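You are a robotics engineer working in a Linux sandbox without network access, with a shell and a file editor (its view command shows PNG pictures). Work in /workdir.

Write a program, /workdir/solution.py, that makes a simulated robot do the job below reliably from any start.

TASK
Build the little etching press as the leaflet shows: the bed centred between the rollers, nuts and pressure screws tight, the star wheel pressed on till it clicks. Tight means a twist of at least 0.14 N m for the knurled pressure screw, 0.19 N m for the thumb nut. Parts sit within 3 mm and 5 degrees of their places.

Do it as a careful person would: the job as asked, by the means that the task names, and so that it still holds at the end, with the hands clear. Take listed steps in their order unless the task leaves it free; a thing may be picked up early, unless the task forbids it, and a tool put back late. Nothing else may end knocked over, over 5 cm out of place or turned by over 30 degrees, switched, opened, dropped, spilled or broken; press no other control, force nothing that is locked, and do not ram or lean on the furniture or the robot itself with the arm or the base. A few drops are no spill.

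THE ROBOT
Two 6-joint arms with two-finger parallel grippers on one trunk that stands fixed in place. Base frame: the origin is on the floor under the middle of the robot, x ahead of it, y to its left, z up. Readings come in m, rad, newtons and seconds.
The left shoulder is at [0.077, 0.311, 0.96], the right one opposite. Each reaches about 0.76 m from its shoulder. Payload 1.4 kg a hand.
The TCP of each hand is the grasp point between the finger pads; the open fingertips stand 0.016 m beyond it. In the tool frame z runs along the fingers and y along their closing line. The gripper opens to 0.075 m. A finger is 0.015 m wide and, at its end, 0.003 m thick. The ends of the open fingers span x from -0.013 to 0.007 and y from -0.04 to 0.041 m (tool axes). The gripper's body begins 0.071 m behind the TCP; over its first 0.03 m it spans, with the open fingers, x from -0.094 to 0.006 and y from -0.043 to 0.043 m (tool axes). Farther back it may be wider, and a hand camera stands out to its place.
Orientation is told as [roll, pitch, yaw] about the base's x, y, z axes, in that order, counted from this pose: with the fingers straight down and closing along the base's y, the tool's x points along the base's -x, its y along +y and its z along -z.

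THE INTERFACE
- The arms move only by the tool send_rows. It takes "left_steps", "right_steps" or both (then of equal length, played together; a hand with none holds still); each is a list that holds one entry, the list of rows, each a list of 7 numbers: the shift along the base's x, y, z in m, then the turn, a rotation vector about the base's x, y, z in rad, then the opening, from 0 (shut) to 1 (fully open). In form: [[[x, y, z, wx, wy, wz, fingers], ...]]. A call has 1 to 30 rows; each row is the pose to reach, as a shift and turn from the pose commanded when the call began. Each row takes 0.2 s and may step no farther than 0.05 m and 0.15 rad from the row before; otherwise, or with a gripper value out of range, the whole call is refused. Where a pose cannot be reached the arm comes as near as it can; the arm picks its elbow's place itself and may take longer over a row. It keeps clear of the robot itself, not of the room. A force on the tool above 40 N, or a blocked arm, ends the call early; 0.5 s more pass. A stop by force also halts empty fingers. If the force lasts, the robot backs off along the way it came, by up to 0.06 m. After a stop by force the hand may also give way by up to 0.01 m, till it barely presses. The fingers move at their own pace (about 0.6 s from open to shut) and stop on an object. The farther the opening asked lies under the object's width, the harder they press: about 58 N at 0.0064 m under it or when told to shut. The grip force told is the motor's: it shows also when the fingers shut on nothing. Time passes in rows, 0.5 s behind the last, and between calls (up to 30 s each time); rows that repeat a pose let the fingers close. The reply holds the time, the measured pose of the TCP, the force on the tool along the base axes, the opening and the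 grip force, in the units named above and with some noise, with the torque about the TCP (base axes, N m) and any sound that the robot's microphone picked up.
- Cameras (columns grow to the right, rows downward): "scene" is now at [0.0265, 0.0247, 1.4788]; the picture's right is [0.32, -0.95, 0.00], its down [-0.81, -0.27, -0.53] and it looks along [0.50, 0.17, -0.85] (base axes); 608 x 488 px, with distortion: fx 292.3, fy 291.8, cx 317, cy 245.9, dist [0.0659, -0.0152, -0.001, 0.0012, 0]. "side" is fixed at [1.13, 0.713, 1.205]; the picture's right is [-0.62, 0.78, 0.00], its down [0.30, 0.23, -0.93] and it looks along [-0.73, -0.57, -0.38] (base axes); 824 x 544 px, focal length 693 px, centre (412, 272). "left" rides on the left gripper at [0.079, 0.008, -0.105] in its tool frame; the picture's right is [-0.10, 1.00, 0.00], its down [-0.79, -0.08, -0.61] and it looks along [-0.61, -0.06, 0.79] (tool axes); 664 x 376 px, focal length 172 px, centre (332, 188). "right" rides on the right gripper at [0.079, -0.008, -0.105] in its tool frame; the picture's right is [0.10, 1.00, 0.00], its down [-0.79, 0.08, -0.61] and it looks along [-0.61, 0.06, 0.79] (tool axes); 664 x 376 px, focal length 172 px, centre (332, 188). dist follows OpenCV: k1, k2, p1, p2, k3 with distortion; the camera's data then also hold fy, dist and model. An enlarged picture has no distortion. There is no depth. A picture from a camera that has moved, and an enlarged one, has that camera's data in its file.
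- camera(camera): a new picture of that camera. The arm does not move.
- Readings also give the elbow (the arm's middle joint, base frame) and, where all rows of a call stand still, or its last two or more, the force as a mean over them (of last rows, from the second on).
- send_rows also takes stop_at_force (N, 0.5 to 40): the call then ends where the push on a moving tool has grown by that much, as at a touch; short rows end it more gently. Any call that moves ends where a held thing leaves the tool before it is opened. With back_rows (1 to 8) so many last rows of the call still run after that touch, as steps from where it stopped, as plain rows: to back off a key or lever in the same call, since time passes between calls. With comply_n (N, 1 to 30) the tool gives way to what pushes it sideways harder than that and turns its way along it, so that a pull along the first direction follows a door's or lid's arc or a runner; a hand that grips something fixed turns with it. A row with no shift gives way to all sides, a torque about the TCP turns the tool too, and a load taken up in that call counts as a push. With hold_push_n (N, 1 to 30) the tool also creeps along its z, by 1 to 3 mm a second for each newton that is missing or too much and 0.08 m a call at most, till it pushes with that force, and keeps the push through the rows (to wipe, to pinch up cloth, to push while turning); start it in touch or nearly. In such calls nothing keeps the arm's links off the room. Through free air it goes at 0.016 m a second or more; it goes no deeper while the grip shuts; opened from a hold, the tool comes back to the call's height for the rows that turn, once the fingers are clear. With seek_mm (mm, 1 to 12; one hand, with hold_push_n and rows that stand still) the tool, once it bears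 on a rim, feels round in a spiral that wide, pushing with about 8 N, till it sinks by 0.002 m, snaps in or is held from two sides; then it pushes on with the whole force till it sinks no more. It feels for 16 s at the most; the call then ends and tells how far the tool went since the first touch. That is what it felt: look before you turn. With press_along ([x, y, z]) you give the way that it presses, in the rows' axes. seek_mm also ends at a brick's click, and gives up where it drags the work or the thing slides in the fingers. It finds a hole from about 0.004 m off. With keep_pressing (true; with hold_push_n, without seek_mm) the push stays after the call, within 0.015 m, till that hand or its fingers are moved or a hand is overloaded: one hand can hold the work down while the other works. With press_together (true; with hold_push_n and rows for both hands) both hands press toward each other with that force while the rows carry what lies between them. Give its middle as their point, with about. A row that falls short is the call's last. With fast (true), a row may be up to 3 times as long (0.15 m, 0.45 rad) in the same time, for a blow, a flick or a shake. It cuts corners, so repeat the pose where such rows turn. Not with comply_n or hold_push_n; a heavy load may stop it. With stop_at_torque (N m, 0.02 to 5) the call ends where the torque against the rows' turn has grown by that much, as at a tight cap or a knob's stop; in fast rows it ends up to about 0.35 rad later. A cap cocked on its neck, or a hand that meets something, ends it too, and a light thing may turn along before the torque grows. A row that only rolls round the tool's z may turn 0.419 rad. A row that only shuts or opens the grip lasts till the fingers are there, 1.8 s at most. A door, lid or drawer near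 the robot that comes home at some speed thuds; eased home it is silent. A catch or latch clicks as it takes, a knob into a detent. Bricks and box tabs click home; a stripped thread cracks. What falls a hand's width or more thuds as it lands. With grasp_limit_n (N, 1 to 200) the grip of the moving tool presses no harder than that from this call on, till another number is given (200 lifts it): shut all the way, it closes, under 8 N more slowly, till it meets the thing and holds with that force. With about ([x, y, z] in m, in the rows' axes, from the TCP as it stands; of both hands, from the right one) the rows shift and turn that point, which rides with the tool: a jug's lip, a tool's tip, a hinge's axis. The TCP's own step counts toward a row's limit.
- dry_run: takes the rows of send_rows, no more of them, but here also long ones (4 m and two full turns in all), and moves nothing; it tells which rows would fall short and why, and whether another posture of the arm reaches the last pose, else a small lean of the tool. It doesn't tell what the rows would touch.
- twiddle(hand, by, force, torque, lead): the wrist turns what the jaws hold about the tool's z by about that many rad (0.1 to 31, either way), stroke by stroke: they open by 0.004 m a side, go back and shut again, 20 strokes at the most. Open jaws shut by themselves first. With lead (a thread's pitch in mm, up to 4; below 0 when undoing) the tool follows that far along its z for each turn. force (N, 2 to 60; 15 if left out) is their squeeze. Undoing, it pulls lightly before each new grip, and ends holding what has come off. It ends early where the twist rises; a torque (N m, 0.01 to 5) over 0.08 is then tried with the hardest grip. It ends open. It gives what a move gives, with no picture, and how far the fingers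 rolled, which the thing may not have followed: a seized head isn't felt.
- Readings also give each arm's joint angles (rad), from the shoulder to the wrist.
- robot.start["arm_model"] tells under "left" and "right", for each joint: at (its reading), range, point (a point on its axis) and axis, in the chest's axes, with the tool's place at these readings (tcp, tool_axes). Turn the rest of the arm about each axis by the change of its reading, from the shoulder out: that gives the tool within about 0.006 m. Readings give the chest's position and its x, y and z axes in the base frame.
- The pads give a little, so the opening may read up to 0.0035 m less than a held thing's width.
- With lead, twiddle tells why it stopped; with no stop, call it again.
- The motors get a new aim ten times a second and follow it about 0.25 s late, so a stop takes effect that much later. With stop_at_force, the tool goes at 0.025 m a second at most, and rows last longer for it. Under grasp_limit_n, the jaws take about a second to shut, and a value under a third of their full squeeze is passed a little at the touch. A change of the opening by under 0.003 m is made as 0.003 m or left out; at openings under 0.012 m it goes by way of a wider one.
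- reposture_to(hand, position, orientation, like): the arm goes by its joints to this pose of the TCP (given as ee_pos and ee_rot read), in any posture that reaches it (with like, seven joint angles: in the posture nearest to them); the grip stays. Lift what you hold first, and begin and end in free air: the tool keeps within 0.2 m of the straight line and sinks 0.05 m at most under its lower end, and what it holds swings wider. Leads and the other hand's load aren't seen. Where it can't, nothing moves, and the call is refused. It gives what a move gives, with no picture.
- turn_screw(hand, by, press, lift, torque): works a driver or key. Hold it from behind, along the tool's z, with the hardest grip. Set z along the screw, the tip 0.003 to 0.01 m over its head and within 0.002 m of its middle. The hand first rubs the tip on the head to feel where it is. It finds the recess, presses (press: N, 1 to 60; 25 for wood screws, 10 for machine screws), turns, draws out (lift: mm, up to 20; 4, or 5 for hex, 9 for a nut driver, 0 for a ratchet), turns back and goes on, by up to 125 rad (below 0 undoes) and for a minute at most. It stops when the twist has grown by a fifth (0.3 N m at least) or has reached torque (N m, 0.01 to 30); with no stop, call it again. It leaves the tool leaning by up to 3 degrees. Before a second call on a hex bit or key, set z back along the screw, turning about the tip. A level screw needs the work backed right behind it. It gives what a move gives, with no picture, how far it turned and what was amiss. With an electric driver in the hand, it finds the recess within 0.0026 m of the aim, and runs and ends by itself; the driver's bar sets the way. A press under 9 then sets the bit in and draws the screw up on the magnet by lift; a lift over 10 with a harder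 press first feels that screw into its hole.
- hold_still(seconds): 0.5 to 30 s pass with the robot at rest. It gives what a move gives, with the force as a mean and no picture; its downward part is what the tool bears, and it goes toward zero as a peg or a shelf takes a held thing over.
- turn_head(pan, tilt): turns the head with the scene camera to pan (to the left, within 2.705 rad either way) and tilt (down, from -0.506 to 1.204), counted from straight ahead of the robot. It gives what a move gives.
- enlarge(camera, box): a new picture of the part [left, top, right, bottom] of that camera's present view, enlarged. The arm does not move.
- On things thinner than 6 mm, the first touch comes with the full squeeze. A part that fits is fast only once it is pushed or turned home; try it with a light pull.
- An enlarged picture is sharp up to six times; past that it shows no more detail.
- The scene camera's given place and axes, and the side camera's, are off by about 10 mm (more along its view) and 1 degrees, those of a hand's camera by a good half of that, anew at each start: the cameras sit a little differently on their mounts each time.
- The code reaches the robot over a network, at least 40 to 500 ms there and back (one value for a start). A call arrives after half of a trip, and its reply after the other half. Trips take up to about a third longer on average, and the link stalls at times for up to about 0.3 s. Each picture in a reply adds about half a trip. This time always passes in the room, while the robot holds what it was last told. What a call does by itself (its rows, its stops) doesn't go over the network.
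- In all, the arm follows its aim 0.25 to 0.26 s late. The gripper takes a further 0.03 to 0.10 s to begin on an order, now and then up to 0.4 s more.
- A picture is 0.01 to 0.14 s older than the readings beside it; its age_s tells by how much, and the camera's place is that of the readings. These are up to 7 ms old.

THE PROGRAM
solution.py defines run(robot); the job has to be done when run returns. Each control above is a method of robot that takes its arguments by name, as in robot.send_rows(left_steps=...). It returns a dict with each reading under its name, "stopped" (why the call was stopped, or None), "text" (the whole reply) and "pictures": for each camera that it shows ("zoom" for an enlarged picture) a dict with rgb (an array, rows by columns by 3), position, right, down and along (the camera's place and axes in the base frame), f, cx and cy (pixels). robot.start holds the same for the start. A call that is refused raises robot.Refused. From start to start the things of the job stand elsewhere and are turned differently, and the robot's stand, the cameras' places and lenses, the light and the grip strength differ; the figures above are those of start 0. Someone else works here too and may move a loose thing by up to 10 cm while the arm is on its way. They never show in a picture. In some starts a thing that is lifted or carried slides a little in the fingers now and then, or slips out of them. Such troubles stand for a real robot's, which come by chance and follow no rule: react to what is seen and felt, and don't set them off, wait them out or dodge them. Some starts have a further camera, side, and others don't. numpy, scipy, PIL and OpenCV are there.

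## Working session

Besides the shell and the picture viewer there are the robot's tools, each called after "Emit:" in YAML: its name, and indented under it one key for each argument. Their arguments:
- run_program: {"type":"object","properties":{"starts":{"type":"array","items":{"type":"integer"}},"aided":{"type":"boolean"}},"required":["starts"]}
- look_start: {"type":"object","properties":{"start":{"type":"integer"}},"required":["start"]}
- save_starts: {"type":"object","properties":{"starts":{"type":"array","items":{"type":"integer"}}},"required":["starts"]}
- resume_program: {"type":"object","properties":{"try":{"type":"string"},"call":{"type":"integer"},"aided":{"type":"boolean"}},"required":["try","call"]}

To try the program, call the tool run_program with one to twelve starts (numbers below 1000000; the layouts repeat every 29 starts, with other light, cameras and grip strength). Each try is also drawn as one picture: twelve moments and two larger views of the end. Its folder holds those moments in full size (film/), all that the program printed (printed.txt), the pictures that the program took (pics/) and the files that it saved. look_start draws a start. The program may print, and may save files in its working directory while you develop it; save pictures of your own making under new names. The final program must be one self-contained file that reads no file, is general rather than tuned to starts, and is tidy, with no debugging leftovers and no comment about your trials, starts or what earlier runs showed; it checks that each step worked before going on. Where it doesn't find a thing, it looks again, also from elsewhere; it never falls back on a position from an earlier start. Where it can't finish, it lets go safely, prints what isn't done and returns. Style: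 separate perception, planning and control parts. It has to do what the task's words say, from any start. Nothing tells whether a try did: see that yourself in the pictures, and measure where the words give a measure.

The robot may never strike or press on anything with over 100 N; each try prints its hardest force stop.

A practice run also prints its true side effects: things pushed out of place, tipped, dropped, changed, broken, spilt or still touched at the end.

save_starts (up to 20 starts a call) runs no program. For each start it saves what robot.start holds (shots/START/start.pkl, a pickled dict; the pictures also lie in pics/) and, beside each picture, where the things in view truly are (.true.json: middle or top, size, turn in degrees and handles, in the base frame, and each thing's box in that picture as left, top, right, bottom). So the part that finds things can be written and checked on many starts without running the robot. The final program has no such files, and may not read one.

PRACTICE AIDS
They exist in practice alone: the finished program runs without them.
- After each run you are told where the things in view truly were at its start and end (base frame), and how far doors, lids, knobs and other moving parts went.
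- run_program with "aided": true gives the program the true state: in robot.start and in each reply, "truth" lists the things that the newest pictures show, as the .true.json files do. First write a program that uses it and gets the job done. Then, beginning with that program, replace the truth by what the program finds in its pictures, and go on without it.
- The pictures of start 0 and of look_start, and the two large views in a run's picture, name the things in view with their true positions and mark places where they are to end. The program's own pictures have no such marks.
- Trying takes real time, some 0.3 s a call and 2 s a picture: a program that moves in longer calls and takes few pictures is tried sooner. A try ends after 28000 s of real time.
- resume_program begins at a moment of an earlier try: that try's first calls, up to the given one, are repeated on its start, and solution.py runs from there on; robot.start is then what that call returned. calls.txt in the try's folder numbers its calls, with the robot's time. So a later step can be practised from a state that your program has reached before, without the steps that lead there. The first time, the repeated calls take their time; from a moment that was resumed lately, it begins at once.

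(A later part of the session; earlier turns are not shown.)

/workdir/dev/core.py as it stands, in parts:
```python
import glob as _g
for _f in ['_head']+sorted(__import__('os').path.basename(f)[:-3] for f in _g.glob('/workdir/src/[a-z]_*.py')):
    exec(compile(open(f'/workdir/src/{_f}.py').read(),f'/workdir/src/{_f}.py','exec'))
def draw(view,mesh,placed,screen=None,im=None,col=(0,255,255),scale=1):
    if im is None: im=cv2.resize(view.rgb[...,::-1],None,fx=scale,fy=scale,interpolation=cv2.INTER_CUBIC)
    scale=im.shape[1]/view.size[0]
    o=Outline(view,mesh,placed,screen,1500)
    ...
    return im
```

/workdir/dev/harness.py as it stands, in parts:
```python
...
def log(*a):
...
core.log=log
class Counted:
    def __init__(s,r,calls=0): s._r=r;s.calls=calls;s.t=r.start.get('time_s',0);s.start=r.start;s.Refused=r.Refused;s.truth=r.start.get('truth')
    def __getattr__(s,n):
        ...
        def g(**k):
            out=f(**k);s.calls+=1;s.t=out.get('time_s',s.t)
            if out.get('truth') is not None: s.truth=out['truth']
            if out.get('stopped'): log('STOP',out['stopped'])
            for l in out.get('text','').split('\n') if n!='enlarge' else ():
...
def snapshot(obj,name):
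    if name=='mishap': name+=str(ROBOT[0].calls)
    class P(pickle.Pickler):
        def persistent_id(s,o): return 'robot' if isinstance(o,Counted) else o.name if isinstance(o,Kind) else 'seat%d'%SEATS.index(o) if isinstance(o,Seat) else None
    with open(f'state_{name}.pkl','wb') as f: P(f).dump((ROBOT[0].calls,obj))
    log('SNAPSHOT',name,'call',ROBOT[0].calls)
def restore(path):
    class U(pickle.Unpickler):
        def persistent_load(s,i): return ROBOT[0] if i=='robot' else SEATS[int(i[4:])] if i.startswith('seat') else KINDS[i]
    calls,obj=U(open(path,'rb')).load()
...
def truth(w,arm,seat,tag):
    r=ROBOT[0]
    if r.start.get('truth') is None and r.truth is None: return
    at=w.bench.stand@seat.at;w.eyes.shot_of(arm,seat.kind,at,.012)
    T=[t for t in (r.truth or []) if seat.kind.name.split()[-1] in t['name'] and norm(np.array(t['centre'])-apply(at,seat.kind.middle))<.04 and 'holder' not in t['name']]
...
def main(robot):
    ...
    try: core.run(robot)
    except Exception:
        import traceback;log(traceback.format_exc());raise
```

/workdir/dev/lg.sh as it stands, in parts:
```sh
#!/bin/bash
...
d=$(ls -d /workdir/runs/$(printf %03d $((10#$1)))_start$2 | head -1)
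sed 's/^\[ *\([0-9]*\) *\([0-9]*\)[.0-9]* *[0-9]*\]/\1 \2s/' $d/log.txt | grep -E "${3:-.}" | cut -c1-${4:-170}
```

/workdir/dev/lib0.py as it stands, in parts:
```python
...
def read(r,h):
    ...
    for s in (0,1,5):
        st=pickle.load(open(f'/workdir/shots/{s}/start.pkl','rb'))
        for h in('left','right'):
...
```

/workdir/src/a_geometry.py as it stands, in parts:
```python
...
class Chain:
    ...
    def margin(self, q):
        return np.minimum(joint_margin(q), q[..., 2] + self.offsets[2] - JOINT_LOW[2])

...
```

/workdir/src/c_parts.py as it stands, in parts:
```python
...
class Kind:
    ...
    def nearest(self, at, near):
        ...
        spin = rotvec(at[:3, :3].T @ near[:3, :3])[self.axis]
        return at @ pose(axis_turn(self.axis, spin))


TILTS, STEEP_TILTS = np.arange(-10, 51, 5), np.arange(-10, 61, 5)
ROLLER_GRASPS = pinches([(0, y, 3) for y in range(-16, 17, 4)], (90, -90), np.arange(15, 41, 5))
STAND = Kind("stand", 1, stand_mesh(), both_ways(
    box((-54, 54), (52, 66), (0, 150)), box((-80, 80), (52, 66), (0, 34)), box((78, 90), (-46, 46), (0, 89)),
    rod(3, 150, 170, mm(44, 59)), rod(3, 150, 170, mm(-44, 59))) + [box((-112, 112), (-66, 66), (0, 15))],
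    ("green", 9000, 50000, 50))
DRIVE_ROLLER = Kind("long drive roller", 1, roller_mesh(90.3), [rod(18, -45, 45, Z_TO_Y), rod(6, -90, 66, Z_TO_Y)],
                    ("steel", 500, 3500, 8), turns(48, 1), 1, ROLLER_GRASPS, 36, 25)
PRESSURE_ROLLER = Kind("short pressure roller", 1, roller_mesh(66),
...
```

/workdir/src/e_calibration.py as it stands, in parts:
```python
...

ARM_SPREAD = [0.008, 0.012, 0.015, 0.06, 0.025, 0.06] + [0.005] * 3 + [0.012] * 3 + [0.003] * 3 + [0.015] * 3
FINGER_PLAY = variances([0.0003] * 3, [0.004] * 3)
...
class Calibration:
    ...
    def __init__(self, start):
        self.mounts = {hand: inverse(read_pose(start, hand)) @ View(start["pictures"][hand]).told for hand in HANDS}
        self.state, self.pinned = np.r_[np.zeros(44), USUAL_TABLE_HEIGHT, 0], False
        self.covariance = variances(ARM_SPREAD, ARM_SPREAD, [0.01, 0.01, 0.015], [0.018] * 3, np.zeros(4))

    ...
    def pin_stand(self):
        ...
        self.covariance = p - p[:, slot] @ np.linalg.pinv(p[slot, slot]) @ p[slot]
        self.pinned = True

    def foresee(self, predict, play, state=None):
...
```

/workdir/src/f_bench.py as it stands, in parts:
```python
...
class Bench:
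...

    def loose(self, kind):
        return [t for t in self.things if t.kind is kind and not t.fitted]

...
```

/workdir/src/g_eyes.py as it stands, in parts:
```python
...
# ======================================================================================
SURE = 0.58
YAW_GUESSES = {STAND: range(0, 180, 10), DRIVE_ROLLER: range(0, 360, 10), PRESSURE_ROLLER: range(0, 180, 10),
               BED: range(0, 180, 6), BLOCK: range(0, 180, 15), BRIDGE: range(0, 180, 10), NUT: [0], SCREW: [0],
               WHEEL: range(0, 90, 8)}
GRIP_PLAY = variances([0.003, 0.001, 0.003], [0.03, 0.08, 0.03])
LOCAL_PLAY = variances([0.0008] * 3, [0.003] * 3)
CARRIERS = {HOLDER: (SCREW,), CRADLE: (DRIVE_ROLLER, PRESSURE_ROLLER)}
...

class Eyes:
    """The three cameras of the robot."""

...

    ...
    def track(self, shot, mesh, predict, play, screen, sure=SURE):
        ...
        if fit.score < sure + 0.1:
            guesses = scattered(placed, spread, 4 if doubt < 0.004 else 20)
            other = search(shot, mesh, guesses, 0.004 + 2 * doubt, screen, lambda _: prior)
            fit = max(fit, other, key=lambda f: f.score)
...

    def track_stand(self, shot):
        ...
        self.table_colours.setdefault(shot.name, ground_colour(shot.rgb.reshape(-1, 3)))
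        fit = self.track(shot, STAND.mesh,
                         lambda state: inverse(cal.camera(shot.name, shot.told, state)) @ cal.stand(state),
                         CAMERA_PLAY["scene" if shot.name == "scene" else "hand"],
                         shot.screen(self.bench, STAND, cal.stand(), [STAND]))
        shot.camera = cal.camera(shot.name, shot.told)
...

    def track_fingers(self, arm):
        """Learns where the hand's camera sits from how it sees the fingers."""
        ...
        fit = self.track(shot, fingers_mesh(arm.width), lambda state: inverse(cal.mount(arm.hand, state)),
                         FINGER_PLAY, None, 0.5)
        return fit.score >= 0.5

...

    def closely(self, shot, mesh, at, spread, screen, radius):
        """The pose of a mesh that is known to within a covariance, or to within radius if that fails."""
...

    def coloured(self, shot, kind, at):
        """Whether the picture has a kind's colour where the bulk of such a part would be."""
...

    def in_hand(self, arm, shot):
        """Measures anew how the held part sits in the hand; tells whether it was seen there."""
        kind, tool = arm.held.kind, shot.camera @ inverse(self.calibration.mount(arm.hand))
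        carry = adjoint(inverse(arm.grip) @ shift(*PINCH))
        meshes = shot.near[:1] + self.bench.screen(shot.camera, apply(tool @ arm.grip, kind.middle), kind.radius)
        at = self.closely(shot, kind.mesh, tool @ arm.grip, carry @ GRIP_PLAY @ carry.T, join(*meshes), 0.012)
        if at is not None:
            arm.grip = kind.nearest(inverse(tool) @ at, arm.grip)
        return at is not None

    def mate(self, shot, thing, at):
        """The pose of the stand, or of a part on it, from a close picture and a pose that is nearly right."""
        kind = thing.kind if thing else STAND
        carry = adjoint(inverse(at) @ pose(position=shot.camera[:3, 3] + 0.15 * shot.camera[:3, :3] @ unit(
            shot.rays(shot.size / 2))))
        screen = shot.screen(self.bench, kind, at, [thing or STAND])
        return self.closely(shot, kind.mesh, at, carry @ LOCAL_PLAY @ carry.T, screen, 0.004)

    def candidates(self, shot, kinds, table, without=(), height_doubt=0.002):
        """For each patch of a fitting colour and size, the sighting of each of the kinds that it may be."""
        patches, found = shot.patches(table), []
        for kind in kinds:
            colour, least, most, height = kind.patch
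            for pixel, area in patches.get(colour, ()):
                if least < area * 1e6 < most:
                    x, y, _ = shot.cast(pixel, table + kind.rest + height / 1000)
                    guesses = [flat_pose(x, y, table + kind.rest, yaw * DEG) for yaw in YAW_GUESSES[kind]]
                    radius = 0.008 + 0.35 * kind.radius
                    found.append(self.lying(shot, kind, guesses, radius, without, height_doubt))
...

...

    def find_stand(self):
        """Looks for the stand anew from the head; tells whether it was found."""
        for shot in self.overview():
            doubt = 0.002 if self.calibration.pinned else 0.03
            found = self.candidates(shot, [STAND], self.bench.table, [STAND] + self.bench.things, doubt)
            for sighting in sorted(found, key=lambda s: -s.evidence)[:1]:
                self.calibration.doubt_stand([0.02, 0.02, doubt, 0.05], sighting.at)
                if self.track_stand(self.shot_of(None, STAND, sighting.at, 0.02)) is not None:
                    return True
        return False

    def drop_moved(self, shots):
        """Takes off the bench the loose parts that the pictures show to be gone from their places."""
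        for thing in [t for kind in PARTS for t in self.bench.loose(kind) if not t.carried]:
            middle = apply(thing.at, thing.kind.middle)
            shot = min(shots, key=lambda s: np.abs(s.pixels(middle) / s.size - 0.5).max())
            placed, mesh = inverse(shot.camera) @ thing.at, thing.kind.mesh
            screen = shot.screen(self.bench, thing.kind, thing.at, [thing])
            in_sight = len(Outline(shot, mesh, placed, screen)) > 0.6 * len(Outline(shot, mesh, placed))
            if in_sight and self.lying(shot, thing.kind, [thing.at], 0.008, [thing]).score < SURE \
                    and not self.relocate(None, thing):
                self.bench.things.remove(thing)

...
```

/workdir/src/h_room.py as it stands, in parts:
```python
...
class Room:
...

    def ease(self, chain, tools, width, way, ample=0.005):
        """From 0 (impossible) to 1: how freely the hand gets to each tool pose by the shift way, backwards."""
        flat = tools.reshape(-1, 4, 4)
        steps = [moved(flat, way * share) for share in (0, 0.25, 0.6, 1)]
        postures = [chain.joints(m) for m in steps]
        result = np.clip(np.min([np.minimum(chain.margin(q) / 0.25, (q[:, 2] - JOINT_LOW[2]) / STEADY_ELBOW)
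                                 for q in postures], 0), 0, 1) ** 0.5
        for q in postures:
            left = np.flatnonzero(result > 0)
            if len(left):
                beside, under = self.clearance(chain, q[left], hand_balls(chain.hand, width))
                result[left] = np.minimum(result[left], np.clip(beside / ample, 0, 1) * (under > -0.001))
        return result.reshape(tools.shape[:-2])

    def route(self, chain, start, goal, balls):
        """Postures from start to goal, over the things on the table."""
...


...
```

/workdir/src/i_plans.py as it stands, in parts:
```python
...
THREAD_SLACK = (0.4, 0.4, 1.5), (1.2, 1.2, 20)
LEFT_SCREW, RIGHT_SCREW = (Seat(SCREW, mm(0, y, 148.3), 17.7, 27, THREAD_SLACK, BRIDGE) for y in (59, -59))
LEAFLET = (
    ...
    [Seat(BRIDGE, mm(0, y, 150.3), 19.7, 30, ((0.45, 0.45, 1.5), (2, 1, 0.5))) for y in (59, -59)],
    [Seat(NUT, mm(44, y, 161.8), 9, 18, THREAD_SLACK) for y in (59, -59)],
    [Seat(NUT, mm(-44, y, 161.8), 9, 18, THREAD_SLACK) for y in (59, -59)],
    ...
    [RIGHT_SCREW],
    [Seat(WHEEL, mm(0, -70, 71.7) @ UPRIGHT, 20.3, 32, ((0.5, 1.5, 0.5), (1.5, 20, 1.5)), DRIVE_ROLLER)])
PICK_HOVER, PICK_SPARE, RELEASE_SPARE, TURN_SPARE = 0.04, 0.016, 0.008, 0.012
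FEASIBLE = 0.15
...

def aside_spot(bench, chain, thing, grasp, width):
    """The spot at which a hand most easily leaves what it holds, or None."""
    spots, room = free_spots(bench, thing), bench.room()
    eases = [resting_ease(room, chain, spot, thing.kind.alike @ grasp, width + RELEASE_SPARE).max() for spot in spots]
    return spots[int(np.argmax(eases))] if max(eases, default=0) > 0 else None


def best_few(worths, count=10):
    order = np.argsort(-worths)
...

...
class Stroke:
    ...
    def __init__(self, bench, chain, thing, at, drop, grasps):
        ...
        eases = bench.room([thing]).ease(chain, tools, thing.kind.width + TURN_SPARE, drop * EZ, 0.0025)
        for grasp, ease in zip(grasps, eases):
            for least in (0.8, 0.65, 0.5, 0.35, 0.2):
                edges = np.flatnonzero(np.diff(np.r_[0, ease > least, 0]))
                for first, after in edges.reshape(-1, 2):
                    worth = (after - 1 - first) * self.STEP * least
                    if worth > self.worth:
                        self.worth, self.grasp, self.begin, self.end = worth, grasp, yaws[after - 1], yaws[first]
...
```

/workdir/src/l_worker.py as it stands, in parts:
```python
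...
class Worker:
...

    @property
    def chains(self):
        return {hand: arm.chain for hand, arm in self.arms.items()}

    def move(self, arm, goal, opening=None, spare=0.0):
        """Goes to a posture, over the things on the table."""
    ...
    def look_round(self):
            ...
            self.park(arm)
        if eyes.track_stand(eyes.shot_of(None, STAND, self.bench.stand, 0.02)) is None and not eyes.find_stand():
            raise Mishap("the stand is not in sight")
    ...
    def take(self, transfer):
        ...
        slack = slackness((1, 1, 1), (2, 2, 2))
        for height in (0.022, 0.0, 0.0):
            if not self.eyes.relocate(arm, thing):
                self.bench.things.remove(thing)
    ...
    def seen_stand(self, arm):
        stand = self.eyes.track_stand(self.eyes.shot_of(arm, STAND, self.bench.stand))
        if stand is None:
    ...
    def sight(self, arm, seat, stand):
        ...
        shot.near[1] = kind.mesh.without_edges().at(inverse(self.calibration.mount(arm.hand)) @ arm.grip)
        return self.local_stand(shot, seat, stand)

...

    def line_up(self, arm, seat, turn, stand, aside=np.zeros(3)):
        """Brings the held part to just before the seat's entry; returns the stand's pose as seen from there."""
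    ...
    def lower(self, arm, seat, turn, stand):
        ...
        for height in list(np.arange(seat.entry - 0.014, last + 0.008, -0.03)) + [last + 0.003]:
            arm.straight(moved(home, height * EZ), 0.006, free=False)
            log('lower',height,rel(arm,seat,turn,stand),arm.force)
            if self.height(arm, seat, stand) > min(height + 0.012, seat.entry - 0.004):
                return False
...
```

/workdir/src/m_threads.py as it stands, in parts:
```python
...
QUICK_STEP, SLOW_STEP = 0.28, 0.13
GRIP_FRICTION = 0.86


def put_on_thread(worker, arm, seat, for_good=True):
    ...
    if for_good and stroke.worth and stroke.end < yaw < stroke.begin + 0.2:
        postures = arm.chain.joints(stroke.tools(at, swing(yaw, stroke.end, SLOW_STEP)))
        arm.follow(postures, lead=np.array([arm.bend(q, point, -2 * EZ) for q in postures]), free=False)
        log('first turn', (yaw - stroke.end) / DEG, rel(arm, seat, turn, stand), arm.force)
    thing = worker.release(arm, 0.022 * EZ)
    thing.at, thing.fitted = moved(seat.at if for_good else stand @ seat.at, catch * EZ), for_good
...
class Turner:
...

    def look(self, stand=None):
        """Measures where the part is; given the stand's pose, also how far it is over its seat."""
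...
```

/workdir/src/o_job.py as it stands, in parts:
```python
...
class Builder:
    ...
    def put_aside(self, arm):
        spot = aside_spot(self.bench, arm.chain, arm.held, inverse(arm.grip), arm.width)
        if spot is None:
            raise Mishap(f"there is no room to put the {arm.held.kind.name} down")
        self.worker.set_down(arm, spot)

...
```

```bash
cd /workdir; cp -r src /tmp/src_run030; python - <<'E'
import re
def sub(f,a,b,n=1):
    s=open(f'src/{f}.py').read();assert s.count(a)>=1,(f,a);assert n==0 or s.count(a)==n,(f,a,s.count(a));open(f'src/{f}.py','w').write(s.replace(a,b))
# calibration
sub('e_calibration','ARM_SPREAD = [0.008, 0.012, 0.015, 0.06, 0.025, 0.06] + [0.005] * 3 + [0.012] * 3 + [0.003] * 3 + [0.015] * 3',
 'JOINT_SPREAD, MOUNT_SPREAD = [0.008, 0.012, 0.015, 0.06, 0.025, 0.06], [0.006, 0.006, 0.013] + [0.012] * 3\nARM_SPREAD = JOINT_SPREAD + MOUNT_SPREAD + [0.003] * 3 + [0.015] * 3')
sub('e_calibration','[0.01, 0.01, 0.015], [0.018] * 3','[0.01, 0.01, 0.022], [0.018] * 3')
sub('a_geometry','return np.minimum(joint_margin(q), q[..., 2] + self.offsets[2] - JOINT_LOW[2])','return np.minimum(joint_margin(q), joint_margin(q + self.offsets))')
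# bench
sub('f_bench','''    def loose(self, kind):''','''    def fitted(self):
        return [t for t in self.things if t.fitted]

    def press(self, without=()):
        """The stand with the parts on it as one kind. Of the parts only the bridges, which sit firm, show edges."""
        parts = [(t.kind.mesh if t.kind is BRIDGE else t.kind.mesh.without_edges()).at(t.at)
                 for t in self.fitted() if t not in without]
        return Kind(STAND.name, 1, join(STAND.mesh, *parts), STAND.solids)

    def loose(self, kind):''')
# eyes
sub('g_eyes','''class Eyes:
''','''def nearer_and_farther(placed, middle, reach):
    """Poses along the line of sight to a point of a mesh, within reach, that look a little larger or smaller."""
    sight = apply(placed, middle)
    steps = int(reach / (0.025 * norm(sight)))
    return [moved(placed, 0.025 * k * sight) for k in range(-steps, steps + 1) if k]


class Eyes:
''')
sub('g_eyes','''            guesses = scattered(placed, spread, 4 if doubt < 0.004 else 20)
''','''            guesses = scattered(placed, spread, 4 if doubt < 0.004 else 24)
            guesses += nearer_and_farther(placed, mesh.ends.mean((0, 1)), 2.5 * doubt)
''')
sub('g_eyes','''        fit = self.track(shot, STAND.mesh,
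''','''        fit = self.track(shot, self.bench.press().mesh,
''')
sub('g_eyes','shot.screen(self.bench, STAND, cal.stand(), [STAND]))','shot.screen(self.bench, STAND, cal.stand(), [STAND] + self.bench.fitted()))')
sub('g_eyes','''    def track_fingers(self, arm):''','''    def follow_stand(self, arm):
        """Like track_stand, for a stand that may have been nudged since it was last seen."""
        for nudge in STAND_NUDGES:
            self.calibration.doubt_stand(nudge)
            stand = self.track_stand(self.shot_of(arm, STAND, self.bench.stand, 0.01 + nudge[0]))
            if stand is not None:
                return stand
        return None

    def track_fingers(self, arm):''')
sub('g_eyes','''                         FINGER_PLAY, None, 0.5)
        return fit.score >= 0.5''','''                         FINGER_PLAY, None, FINGERS_SURE)
        return fit.score >= FINGERS_SURE''')
sub('g_eyes','SURE = 0.58\n','SURE, FINGERS_SURE = 0.58, 0.68\nSTAND_NUDGES = ((0.0004, 0.0004, 0, 0.002), (0.008, 0.008, 0.001, 0.05))\n')
E
cd dev; cat > t3.py <<'E'
from off import *
import pickle
for s in (3,0,13):
  st=pickle.load(open(f'/workdir/shots/{s}/start.pkl','rb'))
  d=run_dir(30,s);L=[l for l in open(d+'/log.txt') if ' track ' in l][:26]
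  for l in L[1:12:2]+L[13:16:2]:
    call=int(l[1:5]);hand=l.split('track')[1].split()[1]
    cal=Calibration(st);b=Bench(cal);e=Eyes.__new__(Eyes);e.calibration=cal;e.bench=b
    k=(L.index(l)-1)//2%6;w=(0.075, 0.055, 0.035, 0.02, 0.045, 0.075)[k]
    shot=Shot(pic_of(30,s,call),hand,cal);os.chdir('/tmp');t=time.time()
    f=core.Eyes.track(e,shot,fingers_mesh(w),lambda x:inverse(cal.mount(hand,x)),FINGER_PLAY,None,.68)
    print(s,hand,w,'%.2f'%f.score,(cal._slot(hand,None)[6:12]*1000).round(1),'%.1fs'%(time.time()-t))
E
python t3.py
```

```text
3 left 0.075 0.87 [-6.1  2.  29.4 -7.3 -2.5  1. ] 0.2s
3 left 0.055 0.83 [ -4.9   2.   29.1  -7.2 -11.1   3.8] 0.2s
3 left 0.035 0.93 [-5.9  1.9 29.2 -6.9 -3.4  1.1] 0.2s
3 left 0.02 0.90 [-6.   2.1 29.  -5.4 -3.3  1.1] 0.2s
3 left 0.045 0.91 [-6.   1.8 29.4 -8.1 -2.9  0.7] 0.2s
3 left 0.075 0.86 [-6.4  1.8 29.4 -9.   0.1  0.6] 0.2s
3 right 0.075 0.86 [-6.6 -0.7 -6.2 -9.1  8.2  8.6] 0.2s
3 right 0.055 0.84 [-6.2 -0.3 -6.7 -6.2  5.9  9.3] 0.2s
0 left 0.075 0.94 [ 2.5 -8.1 -2.8  4.1  2.5  6.3] 0.2s
0 left 0.055 0.89 [ 2.6 -8.  -3.3  4.5  1.9  7.4] 0.2s
0 left 0.035 0.87 [ 2.7 -8.1 -3.4  3.8  1.6  7.9] 0.2s
0 left 0.02 0.90 [ 2.9 -7.9 -3.5  5.5 -0.   7.8] 0.2s
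0 left 0.045 0.90 [ 3.  -7.9 -3.1  5.  -0.8  7.3] 0.2s
0 left 0.075 0.88 [ 2.6 -8.1 -3.2  3.4  1.6  6.7] 0.2s
0 right 0.075 0.79 [  1.6   5.3  -6.9 -13.7   1.3  -4.5] 0.2s
0 right 0.055 0.87 [  2.6   5.3  -7.1 -13.9  -3.7  -2.6] 0.2s
13 left 0.075 0.88 [ 0.1 -0.6  3.3  6.4 -3.8 -3.1] 0.2s
13 left 0.055 0.84 [-0.4 -0.4  3.   6.7 -1.1 -5.6] 0.2s
13 left 0.035 0.86 [-0.5 -0.4  2.7  6.9 -0.1 -4.8] 0.2s
13 left 0.02 0.87 [-0.4 -0.2  3.8 10.8 -0.9 -4.4] 0.2s
13 left 0.045 0.85 [-0.8 -0.4  3.4  8.5  1.6 -5.4] 0.2s
13 left 0.075 0.82 [-1.7 -0.4  3.   6.9  6.4 -7.1] 0.2s
13 right 0.075 0.89 [ 3.5 -7.6 10.6  3.5  5.9  2.1] 0.2s
13 right 0.055 0.94 [ 3.8 -7.7 10.4  2.9  4.5  3.5] 0.2s
```

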